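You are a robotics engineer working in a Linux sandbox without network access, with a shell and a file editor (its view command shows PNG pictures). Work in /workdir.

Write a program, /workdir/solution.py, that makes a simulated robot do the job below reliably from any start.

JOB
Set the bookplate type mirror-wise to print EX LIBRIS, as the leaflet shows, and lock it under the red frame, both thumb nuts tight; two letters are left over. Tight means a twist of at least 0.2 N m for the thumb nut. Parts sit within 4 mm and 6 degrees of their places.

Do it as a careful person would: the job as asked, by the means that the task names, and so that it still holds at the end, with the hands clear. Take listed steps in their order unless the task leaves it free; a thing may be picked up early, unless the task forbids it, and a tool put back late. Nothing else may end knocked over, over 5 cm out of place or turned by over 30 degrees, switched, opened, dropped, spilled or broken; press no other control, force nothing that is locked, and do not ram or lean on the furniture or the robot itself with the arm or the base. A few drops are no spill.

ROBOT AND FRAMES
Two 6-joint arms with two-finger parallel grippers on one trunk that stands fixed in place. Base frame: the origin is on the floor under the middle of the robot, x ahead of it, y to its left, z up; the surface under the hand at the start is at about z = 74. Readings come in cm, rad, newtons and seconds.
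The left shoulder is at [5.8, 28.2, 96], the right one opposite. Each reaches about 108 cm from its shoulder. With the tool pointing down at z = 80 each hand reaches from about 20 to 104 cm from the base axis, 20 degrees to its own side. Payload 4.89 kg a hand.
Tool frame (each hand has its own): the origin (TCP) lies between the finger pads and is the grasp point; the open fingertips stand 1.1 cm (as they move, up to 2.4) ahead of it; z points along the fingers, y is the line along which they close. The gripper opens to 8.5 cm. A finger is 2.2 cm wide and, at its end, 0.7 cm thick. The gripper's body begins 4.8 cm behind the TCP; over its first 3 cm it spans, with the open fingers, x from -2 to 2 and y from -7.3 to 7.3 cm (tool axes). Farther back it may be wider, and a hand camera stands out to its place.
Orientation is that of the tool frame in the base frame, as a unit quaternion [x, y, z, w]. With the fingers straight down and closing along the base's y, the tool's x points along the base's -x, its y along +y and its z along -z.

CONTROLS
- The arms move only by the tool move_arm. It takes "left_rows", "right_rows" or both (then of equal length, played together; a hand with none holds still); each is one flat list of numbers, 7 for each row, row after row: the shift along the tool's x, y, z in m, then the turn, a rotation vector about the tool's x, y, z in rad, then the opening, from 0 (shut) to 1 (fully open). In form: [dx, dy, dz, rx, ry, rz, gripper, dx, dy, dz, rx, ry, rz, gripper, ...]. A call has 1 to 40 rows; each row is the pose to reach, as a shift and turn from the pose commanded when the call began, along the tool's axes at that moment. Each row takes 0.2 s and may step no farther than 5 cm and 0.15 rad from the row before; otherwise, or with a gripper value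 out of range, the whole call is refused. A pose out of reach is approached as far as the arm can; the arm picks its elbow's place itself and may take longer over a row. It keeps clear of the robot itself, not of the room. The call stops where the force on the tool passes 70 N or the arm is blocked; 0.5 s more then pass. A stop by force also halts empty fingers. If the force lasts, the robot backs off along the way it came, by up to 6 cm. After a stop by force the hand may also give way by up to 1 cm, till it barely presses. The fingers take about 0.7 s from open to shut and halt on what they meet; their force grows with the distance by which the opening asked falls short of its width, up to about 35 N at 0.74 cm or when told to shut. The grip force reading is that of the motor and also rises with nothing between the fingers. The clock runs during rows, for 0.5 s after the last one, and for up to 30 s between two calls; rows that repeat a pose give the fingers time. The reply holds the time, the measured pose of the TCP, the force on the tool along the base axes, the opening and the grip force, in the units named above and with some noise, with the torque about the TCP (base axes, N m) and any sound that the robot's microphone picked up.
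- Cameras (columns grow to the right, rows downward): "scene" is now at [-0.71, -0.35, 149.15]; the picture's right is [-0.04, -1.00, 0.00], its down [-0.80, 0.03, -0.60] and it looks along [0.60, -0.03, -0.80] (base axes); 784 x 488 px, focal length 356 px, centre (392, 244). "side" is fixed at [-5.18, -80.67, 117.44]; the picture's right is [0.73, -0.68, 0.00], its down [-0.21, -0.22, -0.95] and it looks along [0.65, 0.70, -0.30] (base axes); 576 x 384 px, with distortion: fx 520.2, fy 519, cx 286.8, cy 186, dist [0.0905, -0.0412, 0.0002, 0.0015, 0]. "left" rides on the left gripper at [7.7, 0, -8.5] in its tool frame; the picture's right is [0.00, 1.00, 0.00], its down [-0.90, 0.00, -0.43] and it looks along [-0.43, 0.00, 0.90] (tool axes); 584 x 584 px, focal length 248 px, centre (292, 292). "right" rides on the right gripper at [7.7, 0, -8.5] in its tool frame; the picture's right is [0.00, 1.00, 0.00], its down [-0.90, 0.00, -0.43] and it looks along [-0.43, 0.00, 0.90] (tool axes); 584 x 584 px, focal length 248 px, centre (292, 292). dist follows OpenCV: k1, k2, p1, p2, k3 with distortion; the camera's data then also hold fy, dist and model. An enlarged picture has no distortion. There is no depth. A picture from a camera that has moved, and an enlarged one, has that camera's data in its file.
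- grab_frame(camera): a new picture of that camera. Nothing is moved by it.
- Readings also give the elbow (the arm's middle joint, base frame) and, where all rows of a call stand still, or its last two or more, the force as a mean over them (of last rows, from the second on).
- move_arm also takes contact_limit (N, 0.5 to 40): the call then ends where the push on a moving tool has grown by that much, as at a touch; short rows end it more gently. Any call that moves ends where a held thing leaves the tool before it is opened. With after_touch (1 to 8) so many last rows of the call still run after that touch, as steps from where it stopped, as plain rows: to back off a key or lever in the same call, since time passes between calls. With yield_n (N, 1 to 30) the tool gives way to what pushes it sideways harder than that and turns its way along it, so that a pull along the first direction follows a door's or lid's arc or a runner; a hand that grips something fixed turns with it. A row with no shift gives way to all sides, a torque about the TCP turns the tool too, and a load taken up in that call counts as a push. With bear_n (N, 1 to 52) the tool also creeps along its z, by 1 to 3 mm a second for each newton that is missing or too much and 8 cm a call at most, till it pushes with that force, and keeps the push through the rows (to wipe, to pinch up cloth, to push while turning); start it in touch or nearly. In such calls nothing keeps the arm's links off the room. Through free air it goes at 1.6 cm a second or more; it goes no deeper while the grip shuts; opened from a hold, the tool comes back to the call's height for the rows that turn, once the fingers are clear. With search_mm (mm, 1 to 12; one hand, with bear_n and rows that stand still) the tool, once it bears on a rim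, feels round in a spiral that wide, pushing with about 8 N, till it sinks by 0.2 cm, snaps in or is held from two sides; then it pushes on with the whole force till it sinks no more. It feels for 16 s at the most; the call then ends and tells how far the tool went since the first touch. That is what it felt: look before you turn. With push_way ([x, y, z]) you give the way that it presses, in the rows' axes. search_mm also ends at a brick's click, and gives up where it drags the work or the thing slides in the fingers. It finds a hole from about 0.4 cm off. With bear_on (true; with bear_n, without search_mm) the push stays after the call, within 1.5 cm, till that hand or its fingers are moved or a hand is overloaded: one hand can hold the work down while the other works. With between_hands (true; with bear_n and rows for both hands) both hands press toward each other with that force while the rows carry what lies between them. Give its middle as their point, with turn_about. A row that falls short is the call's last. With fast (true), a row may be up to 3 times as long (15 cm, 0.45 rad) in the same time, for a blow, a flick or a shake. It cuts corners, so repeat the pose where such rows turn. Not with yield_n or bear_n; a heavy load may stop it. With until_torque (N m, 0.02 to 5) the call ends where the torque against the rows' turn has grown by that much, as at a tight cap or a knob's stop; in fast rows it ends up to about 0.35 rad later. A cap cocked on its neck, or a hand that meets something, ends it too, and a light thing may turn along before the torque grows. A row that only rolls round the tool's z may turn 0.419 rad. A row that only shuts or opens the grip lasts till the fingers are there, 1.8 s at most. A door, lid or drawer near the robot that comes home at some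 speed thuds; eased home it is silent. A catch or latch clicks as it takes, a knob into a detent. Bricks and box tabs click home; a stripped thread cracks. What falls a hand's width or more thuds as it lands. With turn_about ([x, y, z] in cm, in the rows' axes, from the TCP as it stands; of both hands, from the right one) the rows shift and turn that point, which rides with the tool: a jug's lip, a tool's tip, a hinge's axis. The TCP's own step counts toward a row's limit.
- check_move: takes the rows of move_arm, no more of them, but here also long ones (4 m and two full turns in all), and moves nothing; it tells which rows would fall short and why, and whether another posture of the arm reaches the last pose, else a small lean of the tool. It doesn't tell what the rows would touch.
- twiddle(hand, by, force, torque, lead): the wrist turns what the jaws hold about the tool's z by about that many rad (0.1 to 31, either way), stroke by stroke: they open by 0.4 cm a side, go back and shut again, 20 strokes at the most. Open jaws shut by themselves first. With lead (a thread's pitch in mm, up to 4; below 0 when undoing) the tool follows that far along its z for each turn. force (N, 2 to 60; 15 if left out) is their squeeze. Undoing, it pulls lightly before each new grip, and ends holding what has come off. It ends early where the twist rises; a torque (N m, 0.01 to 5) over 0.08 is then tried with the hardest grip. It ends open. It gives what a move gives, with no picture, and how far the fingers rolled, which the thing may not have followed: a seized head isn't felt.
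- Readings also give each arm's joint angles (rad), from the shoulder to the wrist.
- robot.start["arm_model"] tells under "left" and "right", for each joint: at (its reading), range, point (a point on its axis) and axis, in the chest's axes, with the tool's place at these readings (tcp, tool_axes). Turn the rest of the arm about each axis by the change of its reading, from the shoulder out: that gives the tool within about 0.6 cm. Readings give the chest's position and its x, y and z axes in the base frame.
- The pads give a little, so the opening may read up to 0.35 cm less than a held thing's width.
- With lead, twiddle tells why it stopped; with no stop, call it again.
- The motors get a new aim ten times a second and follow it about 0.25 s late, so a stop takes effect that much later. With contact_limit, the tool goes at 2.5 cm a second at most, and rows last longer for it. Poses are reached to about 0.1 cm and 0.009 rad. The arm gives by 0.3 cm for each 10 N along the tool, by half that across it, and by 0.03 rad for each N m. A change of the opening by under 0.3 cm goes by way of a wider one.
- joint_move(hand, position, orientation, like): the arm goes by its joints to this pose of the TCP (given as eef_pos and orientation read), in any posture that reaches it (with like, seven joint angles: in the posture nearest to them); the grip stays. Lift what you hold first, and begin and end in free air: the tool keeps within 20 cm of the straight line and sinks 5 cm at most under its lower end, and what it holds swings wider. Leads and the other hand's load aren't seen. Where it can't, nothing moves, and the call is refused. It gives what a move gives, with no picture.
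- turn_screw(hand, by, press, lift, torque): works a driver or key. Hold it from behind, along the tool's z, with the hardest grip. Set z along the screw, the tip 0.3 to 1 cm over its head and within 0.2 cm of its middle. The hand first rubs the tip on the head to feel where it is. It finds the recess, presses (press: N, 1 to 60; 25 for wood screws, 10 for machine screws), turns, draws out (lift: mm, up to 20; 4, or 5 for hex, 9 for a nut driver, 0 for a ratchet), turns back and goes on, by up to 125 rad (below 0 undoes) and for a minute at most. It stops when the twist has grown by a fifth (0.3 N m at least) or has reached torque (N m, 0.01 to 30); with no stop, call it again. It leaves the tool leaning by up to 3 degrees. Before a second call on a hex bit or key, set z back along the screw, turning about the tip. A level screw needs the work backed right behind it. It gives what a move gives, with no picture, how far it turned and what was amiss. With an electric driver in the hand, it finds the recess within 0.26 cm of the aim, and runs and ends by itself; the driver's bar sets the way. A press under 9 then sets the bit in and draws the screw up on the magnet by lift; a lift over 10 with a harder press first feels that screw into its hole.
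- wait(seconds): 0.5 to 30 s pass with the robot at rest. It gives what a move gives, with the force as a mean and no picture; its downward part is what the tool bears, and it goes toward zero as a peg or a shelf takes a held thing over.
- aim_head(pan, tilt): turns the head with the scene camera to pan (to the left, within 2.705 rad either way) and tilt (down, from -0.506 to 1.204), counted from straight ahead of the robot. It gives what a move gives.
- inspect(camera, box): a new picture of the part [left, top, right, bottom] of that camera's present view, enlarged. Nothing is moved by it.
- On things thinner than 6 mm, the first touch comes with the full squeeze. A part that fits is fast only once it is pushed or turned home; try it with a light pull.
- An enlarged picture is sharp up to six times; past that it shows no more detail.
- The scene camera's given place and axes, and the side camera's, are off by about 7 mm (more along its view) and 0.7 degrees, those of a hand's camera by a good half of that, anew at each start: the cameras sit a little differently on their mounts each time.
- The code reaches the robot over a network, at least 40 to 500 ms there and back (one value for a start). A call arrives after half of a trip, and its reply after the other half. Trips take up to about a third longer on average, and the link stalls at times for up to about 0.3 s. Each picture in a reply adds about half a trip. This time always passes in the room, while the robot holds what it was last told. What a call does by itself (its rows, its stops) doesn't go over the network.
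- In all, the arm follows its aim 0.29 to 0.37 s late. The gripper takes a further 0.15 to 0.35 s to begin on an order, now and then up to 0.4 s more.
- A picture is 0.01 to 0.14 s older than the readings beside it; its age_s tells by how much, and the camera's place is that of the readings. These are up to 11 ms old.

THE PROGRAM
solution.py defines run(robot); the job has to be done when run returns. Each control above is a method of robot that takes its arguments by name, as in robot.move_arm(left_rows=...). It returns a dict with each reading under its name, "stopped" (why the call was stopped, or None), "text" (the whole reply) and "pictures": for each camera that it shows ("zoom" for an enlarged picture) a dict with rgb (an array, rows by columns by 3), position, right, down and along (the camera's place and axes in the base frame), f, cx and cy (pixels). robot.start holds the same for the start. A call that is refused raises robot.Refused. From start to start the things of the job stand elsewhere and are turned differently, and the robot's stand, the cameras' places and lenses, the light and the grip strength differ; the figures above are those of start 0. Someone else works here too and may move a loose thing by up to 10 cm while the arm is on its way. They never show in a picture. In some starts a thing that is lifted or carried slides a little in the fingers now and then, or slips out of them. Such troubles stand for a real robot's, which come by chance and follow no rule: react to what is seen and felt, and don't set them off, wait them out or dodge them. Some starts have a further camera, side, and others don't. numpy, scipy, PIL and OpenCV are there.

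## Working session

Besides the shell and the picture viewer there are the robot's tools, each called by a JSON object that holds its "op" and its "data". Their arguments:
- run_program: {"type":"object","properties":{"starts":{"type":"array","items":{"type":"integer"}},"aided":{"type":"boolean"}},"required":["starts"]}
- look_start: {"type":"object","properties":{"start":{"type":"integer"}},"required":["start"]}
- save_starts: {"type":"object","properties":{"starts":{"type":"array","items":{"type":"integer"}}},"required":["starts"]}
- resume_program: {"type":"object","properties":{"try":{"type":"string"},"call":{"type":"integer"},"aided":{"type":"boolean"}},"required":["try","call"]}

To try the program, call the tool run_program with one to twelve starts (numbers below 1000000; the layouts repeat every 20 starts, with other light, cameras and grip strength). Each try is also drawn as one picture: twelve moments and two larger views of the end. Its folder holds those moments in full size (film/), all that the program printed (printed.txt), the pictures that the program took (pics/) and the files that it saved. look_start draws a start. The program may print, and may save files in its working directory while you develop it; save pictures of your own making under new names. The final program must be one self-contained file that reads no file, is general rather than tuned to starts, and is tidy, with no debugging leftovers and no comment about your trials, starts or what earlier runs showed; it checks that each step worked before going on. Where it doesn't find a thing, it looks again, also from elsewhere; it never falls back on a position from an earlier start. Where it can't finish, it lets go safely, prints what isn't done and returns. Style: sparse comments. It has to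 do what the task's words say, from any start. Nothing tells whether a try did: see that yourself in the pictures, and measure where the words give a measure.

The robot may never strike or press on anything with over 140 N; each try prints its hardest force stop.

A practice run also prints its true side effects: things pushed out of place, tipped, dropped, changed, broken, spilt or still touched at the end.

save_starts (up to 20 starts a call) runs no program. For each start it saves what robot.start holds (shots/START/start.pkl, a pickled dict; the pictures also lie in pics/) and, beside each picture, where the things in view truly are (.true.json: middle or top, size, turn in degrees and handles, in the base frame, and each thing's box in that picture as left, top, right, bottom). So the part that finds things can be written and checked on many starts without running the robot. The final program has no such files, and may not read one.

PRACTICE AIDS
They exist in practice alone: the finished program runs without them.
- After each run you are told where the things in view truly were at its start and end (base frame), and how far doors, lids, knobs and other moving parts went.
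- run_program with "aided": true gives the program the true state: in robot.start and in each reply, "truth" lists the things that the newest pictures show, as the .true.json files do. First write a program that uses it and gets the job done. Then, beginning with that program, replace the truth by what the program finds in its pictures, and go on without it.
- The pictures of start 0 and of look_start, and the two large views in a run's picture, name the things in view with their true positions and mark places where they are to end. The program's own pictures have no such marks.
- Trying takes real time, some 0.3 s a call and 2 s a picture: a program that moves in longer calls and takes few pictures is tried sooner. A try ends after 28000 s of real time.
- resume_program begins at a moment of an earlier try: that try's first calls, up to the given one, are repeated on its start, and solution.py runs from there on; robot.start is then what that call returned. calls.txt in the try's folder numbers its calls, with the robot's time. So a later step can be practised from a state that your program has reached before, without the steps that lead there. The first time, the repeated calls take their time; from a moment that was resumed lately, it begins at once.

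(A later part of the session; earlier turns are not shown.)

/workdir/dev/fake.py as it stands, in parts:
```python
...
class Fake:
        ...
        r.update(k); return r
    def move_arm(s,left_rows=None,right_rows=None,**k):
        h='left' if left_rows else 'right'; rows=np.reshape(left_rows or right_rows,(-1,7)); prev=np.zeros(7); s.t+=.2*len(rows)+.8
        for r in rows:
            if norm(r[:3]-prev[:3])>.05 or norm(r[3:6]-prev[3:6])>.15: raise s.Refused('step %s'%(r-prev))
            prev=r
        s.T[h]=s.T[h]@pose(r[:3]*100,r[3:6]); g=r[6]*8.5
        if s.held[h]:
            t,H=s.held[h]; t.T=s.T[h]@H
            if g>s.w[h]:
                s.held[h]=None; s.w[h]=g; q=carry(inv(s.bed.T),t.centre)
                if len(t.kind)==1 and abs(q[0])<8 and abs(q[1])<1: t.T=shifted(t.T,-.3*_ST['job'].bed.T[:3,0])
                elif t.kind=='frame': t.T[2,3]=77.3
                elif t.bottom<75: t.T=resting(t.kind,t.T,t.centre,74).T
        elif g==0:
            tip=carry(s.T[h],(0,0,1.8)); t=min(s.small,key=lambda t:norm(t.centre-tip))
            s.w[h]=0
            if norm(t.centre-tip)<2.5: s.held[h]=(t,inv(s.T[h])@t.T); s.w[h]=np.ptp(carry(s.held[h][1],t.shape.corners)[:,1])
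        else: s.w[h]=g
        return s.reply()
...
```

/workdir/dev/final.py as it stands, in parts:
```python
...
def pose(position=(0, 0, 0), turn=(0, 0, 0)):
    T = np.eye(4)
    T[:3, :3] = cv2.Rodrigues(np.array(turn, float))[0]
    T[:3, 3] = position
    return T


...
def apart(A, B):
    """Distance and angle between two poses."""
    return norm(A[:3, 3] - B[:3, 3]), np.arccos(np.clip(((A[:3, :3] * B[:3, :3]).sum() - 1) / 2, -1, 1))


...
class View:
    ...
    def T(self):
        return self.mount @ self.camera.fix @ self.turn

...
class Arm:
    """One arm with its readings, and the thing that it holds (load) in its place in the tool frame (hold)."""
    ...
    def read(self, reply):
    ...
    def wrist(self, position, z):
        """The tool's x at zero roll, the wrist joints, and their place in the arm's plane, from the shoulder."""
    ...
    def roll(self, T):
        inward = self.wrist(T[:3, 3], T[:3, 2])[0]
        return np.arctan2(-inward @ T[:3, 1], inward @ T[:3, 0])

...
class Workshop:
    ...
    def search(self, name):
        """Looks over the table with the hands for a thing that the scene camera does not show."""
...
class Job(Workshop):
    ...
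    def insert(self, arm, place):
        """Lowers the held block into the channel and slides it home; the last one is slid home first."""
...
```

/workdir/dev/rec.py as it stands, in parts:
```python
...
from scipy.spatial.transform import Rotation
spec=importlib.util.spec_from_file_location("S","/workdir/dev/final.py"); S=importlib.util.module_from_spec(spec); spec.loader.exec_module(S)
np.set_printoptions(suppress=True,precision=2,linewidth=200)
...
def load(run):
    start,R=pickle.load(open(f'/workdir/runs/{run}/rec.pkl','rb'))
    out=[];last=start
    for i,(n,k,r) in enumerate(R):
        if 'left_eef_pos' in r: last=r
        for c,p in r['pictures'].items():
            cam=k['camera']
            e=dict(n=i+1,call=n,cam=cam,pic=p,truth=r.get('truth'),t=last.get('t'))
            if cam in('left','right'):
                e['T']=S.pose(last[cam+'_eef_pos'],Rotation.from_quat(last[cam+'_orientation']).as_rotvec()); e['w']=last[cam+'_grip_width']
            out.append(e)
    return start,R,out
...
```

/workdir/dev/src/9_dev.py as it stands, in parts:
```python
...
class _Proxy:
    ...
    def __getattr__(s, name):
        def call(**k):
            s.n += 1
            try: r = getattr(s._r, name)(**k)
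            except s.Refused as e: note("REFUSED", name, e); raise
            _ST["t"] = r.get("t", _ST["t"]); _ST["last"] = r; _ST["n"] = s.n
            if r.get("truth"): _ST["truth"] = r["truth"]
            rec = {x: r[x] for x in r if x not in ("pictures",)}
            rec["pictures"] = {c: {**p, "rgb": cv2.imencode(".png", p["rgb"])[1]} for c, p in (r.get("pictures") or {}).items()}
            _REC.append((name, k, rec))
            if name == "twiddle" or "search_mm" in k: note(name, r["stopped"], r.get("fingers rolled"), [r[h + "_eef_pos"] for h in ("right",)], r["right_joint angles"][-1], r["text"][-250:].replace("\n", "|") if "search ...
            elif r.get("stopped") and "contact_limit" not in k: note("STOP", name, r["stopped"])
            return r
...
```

```bash
cd /workdir; export OMP_NUM_THREADS=1 OPENBLAS_NUM_THREADS=1; python - <<'E'
import sys; sys.path.insert(0,'/workdir/dev')
from rec import *
st,R,P=load('016_start80')
for i in range(243,249):
    n,k,r=R[i]; print(i+1,n,len(k.get('left_rows',[]))//7,r.get('left_eef_pos'),r.get('left_joint angles'),r.get('stopped'),'|',r['text'][:330].replace('\n',' '))
    if 'left_rows' in k:
        prev=[x for x in R[:i] if 'left_eef_pos' in x[2]][-1][2]; T=S.pose(prev['left_eef_pos'],Rotation.from_quat(prev['left_orientation']).as_rotvec()); row=np.array(k['left_rows'][-7:]); G=T@S.pose(row[:3]*100,row[3:6]); N=S.pose(r['left_eef_pos'],Rotation.from_quat(r['left_orientation']).as_rotvec()); print('   goal',G[:3,3],G[:3,2],S.apart(G,N))
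E
sed -n '/464  TROUBLE/,+25p' runs/016_start80/dev.txt | cut -c1-160
```

```text
244 inspect 0 None None None | 3.11 times; it has an f, cx and cy of its own
245 move_arm 22 [50.09, 24.61, 84.01] [-0.049, 0.443, 0.0, 2.644, 3.798, 1.314, 2.143] None | t: 461.0 left_eef_pos: [50.09, 24.61, 84.01] left_orientation: [0.807, -0.465, 0.358, -0.068] left_force: [-0.5, -0.3, 0.4] left_moment: [-0.01, 0.0, 0.0] left_grip_width: 3.76 left_grasp_force: 0.0 left_joint angles: [-0.049, 0.443, 0.0, 2.644, 3.798, 1.314, 2.143] left_elbow: [24.2, 42.22, 134.33] right_eef_pos: [42.09, -56.02
   goal [50.27 24.65 84.1 ] [ 0.64 -0.22 -0.74] (np.float64(0.2047189832803829), np.float64(0.0051871732097588845))
246 move_arm 9 [48.16, 25.18, 82.92] [-0.131, 0.82, 0.0, 2.724, 4.454, 1.199, 2.813] None | t: 463.6 left_eef_pos: [48.16, 25.18, 82.92] left_orientation: [0.871, -0.168, 0.457, 0.064] left_force: [0.3, 0.1, 0.7] left_mean force: [-0.41, -0.09, 0.46] left_moment: [0.03, 0.01, 0.02] left_grip_width: 3.76 left_grasp_force: 0.1 left_joint angles: [-0.131, 0.82, 0.0, 2.724, 4.454, 1.199, 2.813] left_elbow: [37.06, 45.43, 1
   goal [48.16 25.14 83.  ] [ 0.77 -0.27 -0.57] (np.float64(0.08901784498578912), np.float64(0.0032432227982317568))
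247 move_arm 3 [48.14, 25.18, 82.54] [-0.131, 0.843, 0.0, 2.721, 4.472, 1.199, 2.813] None | t: 464.5 left_eef_pos: [48.14, 25.18, 82.54] left_orientation: [0.871, -0.168, 0.457, 0.064] left_force: [-0.2, -0.3, -0.3] left_moment: [-0.01, -0.03, 0.05] left_grip_width: 3.76 left_grasp_force: 0.1 left_joint angles: [-0.131, 0.843, 0.0, 2.721, 4.472, 1.199, 2.813] left_elbow: [37.22, 45.54, 124.33] left hand out of reach, a
   goal [48.16 25.14 78.47] [ 0.77 -0.27 -0.57] (np.float64(4.07330077587157), np.float64(0.0032432227980948285))
248 move_arm 22 [51.85, 45.32, 102.05] [-0.499, -0.225, 0.0, 2.178, 2.176, 1.337, 0.583] None | t: 470.3 left_eef_pos: [51.85, 45.32, 102.05] left_orientation: [-0.497, 0.853, -0.121, 0.106] left_force: [-0.3, -0.4, 0.1] left_moment: [0.03, 0.02, -0.01] left_grip_width: 3.76 left_grasp_force: 0.1 left_joint angles: [-0.499, -0.225, 0.0, 2.178, 2.176, 1.337, 0.583] left_elbow: [-2.11, 36.96, 137.62] right_eef_pos: [42.09, -
   goal [ 52.13  45.33 101.97] [ 0.3  -0.1  -0.95] (np.float64(0.28824882368332966), np.float64(0.0034818708010605766))
249 move_arm 14 [42.18, 56.07, 111.75] [-0.723, -0.302, 0.0, 1.887, 1.581, 1.571, -0.721] None | t: 473.8 left_eef_pos: [42.18, 56.07, 111.75] left_orientation: [-0.002, 1.0, -0.002, -0.002] left_force: [0.2, -0.3, 0.0] left_mean force: [-0.53, -0.13, -0.26] left_moment: [0.0, 0.0, -0.01] left_grip_width: 3.76 left_grasp_force: 0.0 left_joint angles: [-0.723, -0.302, 0.0, 1.887, 1.581, 1.571, -0.721] left_elbow: [-2.88, 32.
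   goal [ 42.  56. 112.] [-0.  0. -1.] (np.float64(0.3159113799786302), np.float64(0.0069281755175415))
 464  TROUBLE the left arm did not get to its place
 464   > survey #247
 475  found bed(51,-9,0|0.87) frame(65,-41,0|0.94) board(61,17,0|0.79) rest(62,-41,0|0.69) P(64,21,0|0.82) S(61,6,0|0.86) I(52,23,93|0.97) F(58,19,0|0.86) nut(5
 475  > set_block #257
 489   exam1 #260 0.97 I@[52.38 23.7  74.6 ] tilt94 yaw2.8 q0.97 | true i bloc err[-0.02 -0.    0.  ] tilt90 yaw146.0
 489   > pick #260 l I@[52.38 23.7  74.6 ] tilt94 yaw2.8 q0.97  
 496    exam2 #263 0.66 I@[52.35 23.69 74.61] tilt90 yaw-33.0 q0.66 | true i bloc err[-0.05 -0.01  0.01] tilt90 yaw146.0
 501    feel6 short 0.02 [ 0.04 -0.21  0.13] F [0.1, -0.1, -0.1] 
 505    align [-0.09 -0.02  0.05] 0.35
 507    > put_aside #269 l
 515     hold #273 [ 0.43 -0.03 -0.26] [ 0.07 -6.45  0.03] w 2.58 q0.91 | true i bloc err[-0.09  0.17 -0.18] tilt1 yaw135.0
 518     feel4 short 0.05 [-0.15  0.12  0.05] F [0.8, -0.5, -0.1] 
 520     feel3 short 0.03 [-0.    0.02  0.03] F [-0.5, -0.4, 2.4] 
 523  > set_block #277
 526   exam1 #279 0.86 I@[43.25  7.23 75.44] tilt0 yaw135.5 q0.86 | true i bloc err[0.05 0.03 0.04] tilt0 yaw135.0
 526   > pick #279 l I@[43.25  7.23 75.44] tilt0 yaw135.5 q0.86  
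 532    exam2 #282 0.85 I@[43.26  7.22 75.38] tilt0 yaw135.5 q0.85 | true i bloc err[ 0.06  0.02 -0.02] tilt0 yaw135.0
 537    feel6 short 0.08 [ 0.2  -0.01  0.08] F [-0.3, -0.3, -0.7] 
 539    align [-0.02 -0.   -0.  ] 0.16
 544   hold #288 [ 0.07  0.03 -0.01] [-0.08 -0.18  0.02] w 2.58 q0.95 | true i bloc err[ 0.05 -0.02 -0.1 ] tilt0 yaw-178.0
 544   check_bed #289 bed[ 0.   -0.03 -0.  ][ 0.   -0.   -0.01]|0.76
 549   feel6 short 0.01 [0.15 0.23 0.01] F [-0.2, 0.3, 0.6] 
 552   align [-0.01 -0.01  0.03] 0.19
 555   feel12 short 0.40 [ 0.1  -0.01  0.4 ] F [-1.6, 2.6, 8.2] 
 559   rock [ 45.32 -10.08  78.62] [-1.0, 4.5, 2.7]
 562   feel5 short 0.17 [-0.17 -0.02  0.  ] F [-1.1, 3.8, 2.7] stop
```

```bash
cd /workdir; export OMP_NUM_THREADS=1 OPENBLAS_NUM_THREADS=1; python - <<'E'
import sys,os; sys.path.insert(0,'/workdir/dev')
from rec import *
st,R,P=load('016_start80')
print(R[246][2]['text'][-420:])
for j in st['arm_model']['left']['joints'] if 'joints' in st['arm_model']['left'] else []: print(j)
print(st['arm_model']['left'].keys())
class Rb: start=st
a=S.Arm(Rb,'left')
for i in (244,245,246):
    r=R[i][2]; a.read(r); w=a.wrist(a.T[:3,3],a.T[:3,2]); print(w[2],np.hypot(*w[2]),a.roll(a.T),r['left_joint angles'],w[1])
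# over all runs: any 'out of reach' text, and the extremes of the joints
J=[]
for run in sorted(os.listdir('runs')):
    if run[:3] not in('009','010','016'): continue
    st,R=pickle.load(open(f'runs/{run}/rec.pkl','rb'))
    for i,(n,k,r) in enumerate(R):
        if 'out of reach' in r['text'] or 'short' in r['text']: print(run,i+1,r['text'][-260:].replace('\n',' '))
        if 'left_joint angles' in r: J.append(r['left_joint angles']+r['right_joint angles'])
J=np.array(J); print(J.min(0)); print(J.max(0))
E
```

```text
.0]
right_force: [0.9, 0.0, 0.1]
right_moment: [0.03, -0.01, 0.02]
right_grip_width: 5.04
right_grasp_force: 0.1
right_joint angles: [-0.723, -0.307, 0.0, 1.888, 1.583, 1.573, -0.721]
right_elbow: [-3.17, -33.15, 136.43]
left joints allow a turn about the tool's z of: [5.76, -0.175]
chest position: [0.02, 0.01, 96.0]
chest axes: [[1.0, 0.0, -0.0001], [0.0, 1.0, 0.0], [0.0001, 0.0, 1.0]]
head pan, tilt: [-0.058, 0.92]
dict_keys(['at', 'range', 'point', 'axis', 'slides', 'tcp', 'tool_axes'])
(np.float64(20.351770245523277), np.float64(-0.7195876777893844)) 20.364487682055564 -2.1419369610567296 [-0.049, 0.443, 0.0, 2.644, 3.798, 1.314, 2.143] [[26.99 29.63 95.28]
 [26.36 42.32 95.28]]
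(np.float64(15.67014998401467), np.float64(-7.061720660850864)) 17.187829973949675 -2.811859006476 [-0.131, 0.82, 0.0, 2.724, 4.454, 1.199, 2.813] [[23.3  30.78 88.94]
 [21.63 43.37 88.94]]
(np.float64(15.64847534011407), np.float64(-7.441540589143469)) 17.32776115976983 -2.8117789771664867 [-0.131, 0.843, 0.0, 2.721, 4.472, 1.199, 2.813] [[23.28 30.78 88.56]
 [21.6  43.37 88.56]]
010_start71 79  1.887, 1.578, 1.574, -0.723] right_elbow: [-3.33, -32.56, 136.27] left joints allow a turn about the tool's z of: [3.142, -2.793] chest position: [-0.0, 0.0, 95.99] chest axes: [[1.0, 0.0, 0.0], [0.0, 1.0, 0.0], [0.0, 0.0, 1.0]] head pan, tilt: [0.195, 0.878]
016_start80 247 , 1.583, 1.573, -0.721] right_elbow: [-3.17, -33.15, 136.43] left joints allow a turn about the tool's z of: [5.76, -0.175] chest position: [0.02, 0.01, 96.0] chest axes: [[1.0, 0.0, -0.0001], [0.0, 1.0, 0.0], [0.0001, 0.0, 1.0]] head pan, tilt: [-0.058, 0.92]
016_start85 540 , 1.883, 1.573, 1.573, -0.719] right_elbow: [-3.19, -32.68, 136.27] left joints allow a turn about the tool's z of: [3.142, -2.793] chest position: [0.01, 0.0, 96.0] chest axes: [[1.0, 0.0, 0.0], [0.0, 1.0, 0.0], [0.0, 0.0, 1.0]] head pan, tilt: [-0.04, 0.904]
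016_start85 541 , 1.883, 1.573, 1.573, -0.719] right_elbow: [-3.19, -32.68, 136.27] left joints allow a turn about the tool's z of: [3.142, -2.793] chest position: [0.01, 0.0, 96.0] chest axes: [[1.0, 0.0, 0.0], [0.0, 1.0, 0.0], [0.0, 0.0, 1.0]] head pan, tilt: [-0.04, 0.904]
016_start85 542 , 1.883, 1.573, 1.573, -0.719] right_elbow: [-3.19, -32.68, 136.27] left joints allow a turn about the tool's z of: [3.142, -2.793] chest position: [0.01, 0.0, 96.0] chest axes: [[1.0, 0.0, 0.0], [0.0, 1.0, 0.0], [0.0, 0.0, 1.0]] head pan, tilt: [-0.04, 0.904]
[-0.74 -0.34  0.    0.29  1.    0.71 -2.9  -0.97 -0.34  0.    0.41  1.27  0.78 -1.65]
[1.03 1.27 0.   2.75 4.47 2.52 2.84 0.81 1.13 0.   2.61 3.09 1.85 2.73]
```

```bash
cd /workdir; export OMP_NUM_THREADS=1 OPENBLAS_NUM_THREADS=1; python - <<'E'
import sys,os,re; sys.path.insert(0,'/workdir/dev')
from rec import *
for run,ns in (('016_start80',[247]),('010_start71',[79]),('016_start85',[539,540,541,542])):
    st,R=pickle.load(open(f'runs/{run}/rec.pkl','rb'))
    class Rb: start=st
    a=S.Arm(Rb,'left')
    for n in ns:
        r=R[n-1][2]; a.read(r); w=a.wrist(a.T[:3,3],a.T[:3,2])
        print(run,n,[l for l in r['text'].split('\n') if 'reach' in l or 'short' in l],np.array(w[2]),r['left_joint angles'],a.T[:3,3],a.T[:3,2])
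print(np.array(st['arm_model']['left']['range']))
print(np.array(st['arm_model']['left']['point'])); print(np.array(st['arm_model']['left']['axis']))
# distribution of (out, up) and joint 5
X=[]
for run in sorted(os.listdir('runs')):
    if run[:3] not in('009','010','016'): continue
    st,R=pickle.load(open(f'runs/{run}/rec.pkl','rb'))
    for i,(n,k,r) in enumerate(R):
        if 'left_rows' in k:
            a.read(r); w=a.wrist(a.T[:3,3],a.T[:3,2]); X.append((*w[2],*r['left_joint angles'],float(run[-2:])))
X=np.array(X); X=X[np.argsort(np.hypot(X[:,0],X[:,1]))]; print(X[:40:2])
E
```

```text
016_start80 247 ["left hand out of reach, approached as far as the arm can: row 1 (row 1: the arm would meet the robot's body; short by 1.8 cm and 0.0 rad)"] [15.65 -7.44] [-0.131, 0.843, 0.0, 2.721, 4.472, 1.199, 2.813] [48.14 25.18 82.54] [ 0.77 -0.27 -0.57]
010_start71 79 ["left hand out of reach, approached as far as the arm can: row 9 (row 9: the arm would meet the robot's body; short by 0.4 cm and 0.0 rad)"] [17.8  -9.88] [0.557, 0.915, 0.0, 2.644, 4.363, 1.688, 0.108] [36.13 10.82 76.66] [ 0.67 -0.28 -0.69]
016_start85 539 [] [20.04 -9.76] [0.648, 0.869, 0.0, 2.595, 4.283, 1.758, 0.173] [35.94  8.22 77.27] [ 0.68 -0.29 -0.67]
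016_start85 540 ["left hand out of reach, approached as far as the arm can: row 3 (row 3: the arm would meet the robot's body; short by 0.3 cm and 0.0 rad)"] [20.03 -9.76] [0.648, 0.869, 0.0, 2.595, 4.283, 1.758, 0.173] [35.94  8.23 77.27] [ 0.68 -0.29 -0.67]
016_start85 541 ["left hand out of reach, approached as far as the arm can: row 3 (row 3: the arm would meet the robot's body; short by 0.3 cm and 0.0 rad)"] [20.03 -9.77] [0.648, 0.871, 0.0, 2.595, 4.283, 1.758, 0.173] [35.94  8.23 77.26] [ 0.68 -0.29 -0.67]
016_start85 542 ["left hand out of reach, approached as far as the arm can: row 4 (row 4: the arm would meet the robot's body; short by 0.4 cm and 0.0 rad)"] [20.03 -9.77] [0.648, 0.871, 0.0, 2.595, 4.283, 1.758, 0.173] [35.94  8.23 77.26] [ 0.68 -0.29 -0.67]
[[-2.97  2.97]
 [-1.66  1.95]
 [ 0.    0.  ]
 [ 0.03  2.86]
 [-1.15  4.76]
 [-2.97  2.97]
 [-3.05  3.05]]
[[ 6.   42.    0.  ]
 [ 6.39 28.21  0.  ]
 [ 6.39 28.21  0.  ]
 [17.15 41.62 41.02]
 [55.39 42.71 32.45]
 [55.75 30.01 32.45]
 [65.74 30.3  22.45]]
[[ 0.    0.   -1.  ]
 [-0.03  1.    0.  ]
 [ 0.    0.    0.  ]
 [-0.03  1.    0.  ]
 [ 0.03 -1.    0.  ]
 [ 1.    0.03  0.  ]
 [ 0.    0.    1.  ]]
[[15.42 -4.6   0.28  0.69  0.    2.75  4.14  1.5  -0.09 45.  ]
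 [15.65 -7.44 -0.13  0.84  0.    2.72  4.47  1.2   2.81 80.  ]
 [15.76 -7.53  0.58  0.85  0.    2.72  4.37  1.71  0.13 71.  ]
 [17.69 -1.71  0.49  0.49  0.    2.71  3.92  1.87  0.42 97.  ]
 [17.81 -2.59  0.53  0.54  0.    2.71  3.97  1.94  0.39 97.  ]
 [17.79 -3.1   0.55  0.57  0.    2.7   4.07  1.68  0.11 71.  ]
 [17.87  5.41 -0.2   0.11  0.    2.69  2.79  1.57  0.86 44.  ]
 [17.89  5.51 -0.22  0.1   0.    2.69  2.78  1.56  0.84 44.  ]
 [18.77  0.23  0.35  0.39  0.    2.68  3.73  1.78  0.27 85.  ]
 [18.    5.42 -0.21  0.11  0.    2.68  2.79  1.57  0.85 44.  ]
 [17.98  5.52 -0.21  0.1   0.    2.68  2.79  1.57  0.86 44.  ]
 [18.84 -0.07  0.36  0.4   0.    2.68  3.75  1.81  0.28 85.  ]
 [18.06  5.43 -0.21  0.11  0.    2.68  2.79  1.57  0.85 44.  ]
 [18.07  5.51 -0.21  0.1   0.    2.68  2.79  1.57  0.86 44.  ]
 [17.86 -6.69  0.29  0.76  0.    2.68  4.14  1.51 -0.08 45.  ]
 [17.85 -7.21  0.29  0.79  0.    2.67  4.16  1.51 -0.08 45.  ]
 [18.04 -6.87  0.66  0.76  0.    2.67  4.21  1.76  0.19 85.  ]
 [18.97 -3.89  0.37  0.6   0.    2.67  3.93  1.8   0.29 85.  ]
 [19.55 -1.6   0.47  0.48  0.    2.66  3.68  1.83  0.4  97.  ]
 [19.35 -3.31  0.63  0.57  0.    2.66  3.69  2.19  0.87 82.  ]]
```

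```bash
cd /workdir; grep -E " exam[0-9] #[0-9]+ 0\.([0-6]|7[0-5])" runs/016*/dev.txt | cut -c10-190; echo; grep -E " hold .* q0\.[0-7]" runs/016*/dev.txt | cut -c10-190; echo; grep -c rock runs/016*/dev.txt | cut -c15- | tr '\n' ' '; echo; grep -h -E "^ *[0-9]+   hold" runs/016*/dev.txt | python -c "
import sys,re,numpy as np
np.set_printoptions(suppress=True,precision=2,linewidth=200)
E={}
for l in sys.stdin:
    a=[np.array(x.split(),float) for x in re.findall(r'\[(.*?)\]',l)]
    if len(a)>2: k=re.search(r'true (\S+)',l).group(1); E.setdefault(k if len(k)>1 else 'blk',[]).append(a[2])
for k,e in E.items(): e=np.array(e); print(k,len(e),e.mean(0),e.std(0),np.abs(e).max(0))
"; grep -h "search_mm\|move_arm None" runs/016*/dev.txt | wc -l; grep -h " nuts " runs/016*/dev.txt | awk 'NR%2==0' | cut -c1-100
```

```text
start80/dev.txt: 496    exam2 #263 0.66 I@[52.35 23.69 74.61] tilt90 yaw-33.0 q0.66 | true i bloc err[-0.05 -0.01  0.01] tilt90 yaw146.0
start85/dev.txt: 759    exam2 #405 0.72 I@[49.8  -0.69 76.86] tilt90 yaw-124.6 q0.72 | true i bloc err[-0.    0.11  0.16] tilt90 yaw-59.0
start85/dev.txt: 862    exam2 #462 0.75 S@[51.05 -1.43 76.95] tilt0 yaw-15.3 q0.75 | true s bloc err[-0.05  0.07  0.15] tilt0 yaw-16.0
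start85/dev.txt:1019    exam2 #550 0.62 I@[36.92  7.87 74.6 ] tilt90 yaw-23.2 q0.62 | true i bloc err[ 0.02  0.07 -0.  ] tilt90 yaw157.0
start91/dev.txt: 332   exam1 #163 0.75 I@[44.07 34.69 75.44] tilt0 yaw115.9 q0.75 | true i bloc err[-0.03 -0.01  0.04] tilt0 yaw-64.0
start91/dev.txt: 341   exam2 #165 0.72 I@[44.08 34.71 75.57] tilt0 yaw115.7 q0.84 | true i bloc err[-0.02  0.01  0.17] tilt0 yaw-64.0
start91/dev.txt: 353    exam3 #168 0.72 I@[44.09 34.71 75.49] tilt0 yaw115.8 q0.87 | true i bloc err[-0.01  0.01  0.09] tilt0 yaw-64.0
start93/dev.txt: 358    exam2 #186 0.73 B@[59.06 32.43 75.32] tilt92 yaw93.6 q0.73 | true b bloc err[-0.04  0.03  0.02] tilt90 yaw93.0

start82/dev.txt:1069   hold #487 [-0.04 -0.   -0.48] [ 0.01 -0.63 -0.02] w 2.6 q0.73 | true thumb  err[ 0.04  0.05 -0.06] tilt0 yaw146.0
start85/dev.txt: 279     hold #135 [ 0.02  0.2  -0.05] [2.93 0.09 0.01] w 1.52 q0.70 | true star b err[-0.03 -0.    0.02] tilt1 yaw90.0
start85/dev.txt: 599     hold #311 [-0.03  0.02 -0.03] [-0.12  0.49 -0.01] w 2.62 q0.71 | true i bloc err[-0.08  0.08  0.01] tilt1 yaw-1.0
start87/dev.txt: 824   hold #367 [-0.05 -0.   -0.36] [-0.01  0.38 -0.01] w 2.62 q0.64 | true thumb  err[-0.01  0.02  0.02] tilt1 yaw173.0
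start96/dev.txt: 364   hold #150 [ 0.06  0.   -0.08] [-0.    0.06 -0.04] w 2.61 q0.76 | true star b err[ 0.06 -0.06 -0.1 ] tilt0 yaw136.0
start98/dev.txt: 613     hold #323 [ 0.03 -0.08 -0.05] [-2.86 -0.    0.03] w 1.79 q0.62 | true s bloc err[-0.06 -0.05  0.06] tilt0 yaw90.0

80/dev.txt:3 82/dev.txt:0 85/dev.txt:1 86/dev.txt:0 87/dev.txt:1 88/dev.txt:0 91/dev.txt:0 93/dev.txt:0 96/dev.txt:0 97/dev.txt:1 98/dev.txt:0 99/dev.txt:0 
blk 104 [ 0.02  0.02 -0.01] [0.05 0.05 0.06] [0.15 0.12 0.16]
star 12 [0.06 0.02 0.01] [0.05 0.04 0.08] [0.14 0.09 0.14]
lockin 12 [ 0.01 -0.    0.09] [0.03 0.05 0.05] [0.08 0.1  0.15]
thumb 24 [ 0.09  0.07 -0.16] [0.06 0.05 0.07] [0.18 0.17 0.28]
0
1092  nuts {9.9: np.float64(3.831724661449499), -9.9: np.float64(3.9132554336648866)}
1262  nuts {9.9: np.float64(3.7626585794932623), -9.9: np.float64(3.8528203937011085)}
1664  nuts {9.9: np.float64(3.8454484876114066), -9.9: np.float64(3.738242165284646)}
1160  nuts {9.9: np.float64(3.8375496964798685), -9.9: np.float64(3.7817337219697293)}
1015  nuts {9.9: np.float64(3.9335215615662804), -9.9: np.float64(3.9467811134136355)}
1095  nuts {9.9: np.float64(3.8736284486367794), -9.9: np.float64(3.811040631372876)}
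1052  nuts {9.9: np.float64(3.80400011948457), -9.9: np.float64(3.8068662612206197)}
1080  nuts {9.9: np.float64(3.829110030650895), -9.9: np.float64(3.8366592703468854)}
1255  nuts {9.9: np.float64(3.8662123008056426), -9.9: np.float64(3.7715489862338103)}
1163  nuts {9.9: np.float64(3.837293852385997), -9.9: np.float64(3.739131897489443)}
1143  nuts {9.9: np.float64(3.8881871089971867), -9.9: np.float64(3.939714279445397)}
1115  nuts {9.9: np.float64(3.857349134885453), -9.9: np.float64(3.9167580174429304)}
```

```bash
cd /workdir; ls; ls dev dev/src; wc -l dev/src/*; cat /tmp/p1.py; cat dev/build.sh
```

```text
__pycache__
dev
my
pics
runs
shots
solution.py
start0
dev:
ba.py
base.py
bedfit.py
build.sh
data.py
drop.sh
fake.py
final.py
mc.py
preset.py
rec.py
sheet.py
src
vis.py

dev/src:
1_model.py
2_vision.py
3_hand.py
4_plan.py
5_job.py
9_dev.py
  244 dev/src/1_model.py
  440 dev/src/2_vision.py
  182 dev/src/3_hand.py
  148 dev/src/4_plan.py
  582 dev/src/5_job.py
   91 dev/src/9_dev.py
 1687 total
def edit(p,*pairs):
    s=open('/workdir/dev/src/'+p).read()
    for a,b in pairs:
        assert s.count(a)==1,(p,s.count(a),a)
        s=s.replace(a,b)
    open('/workdir/dev/src/'+p,'w').write(s)
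#!/bin/sh
cd /workdir
cat dev/src/[1-5]_*.py > dev/final.py
if [ "$1" = final ]; then cp dev/final.py solution.py; else cat dev/final.py dev/src/9_dev.py > solution.py; fi
python -m pyflakes dev/final.py 2>/dev/null; python -m py_compile solution.py; wc -l dev/final.py
```

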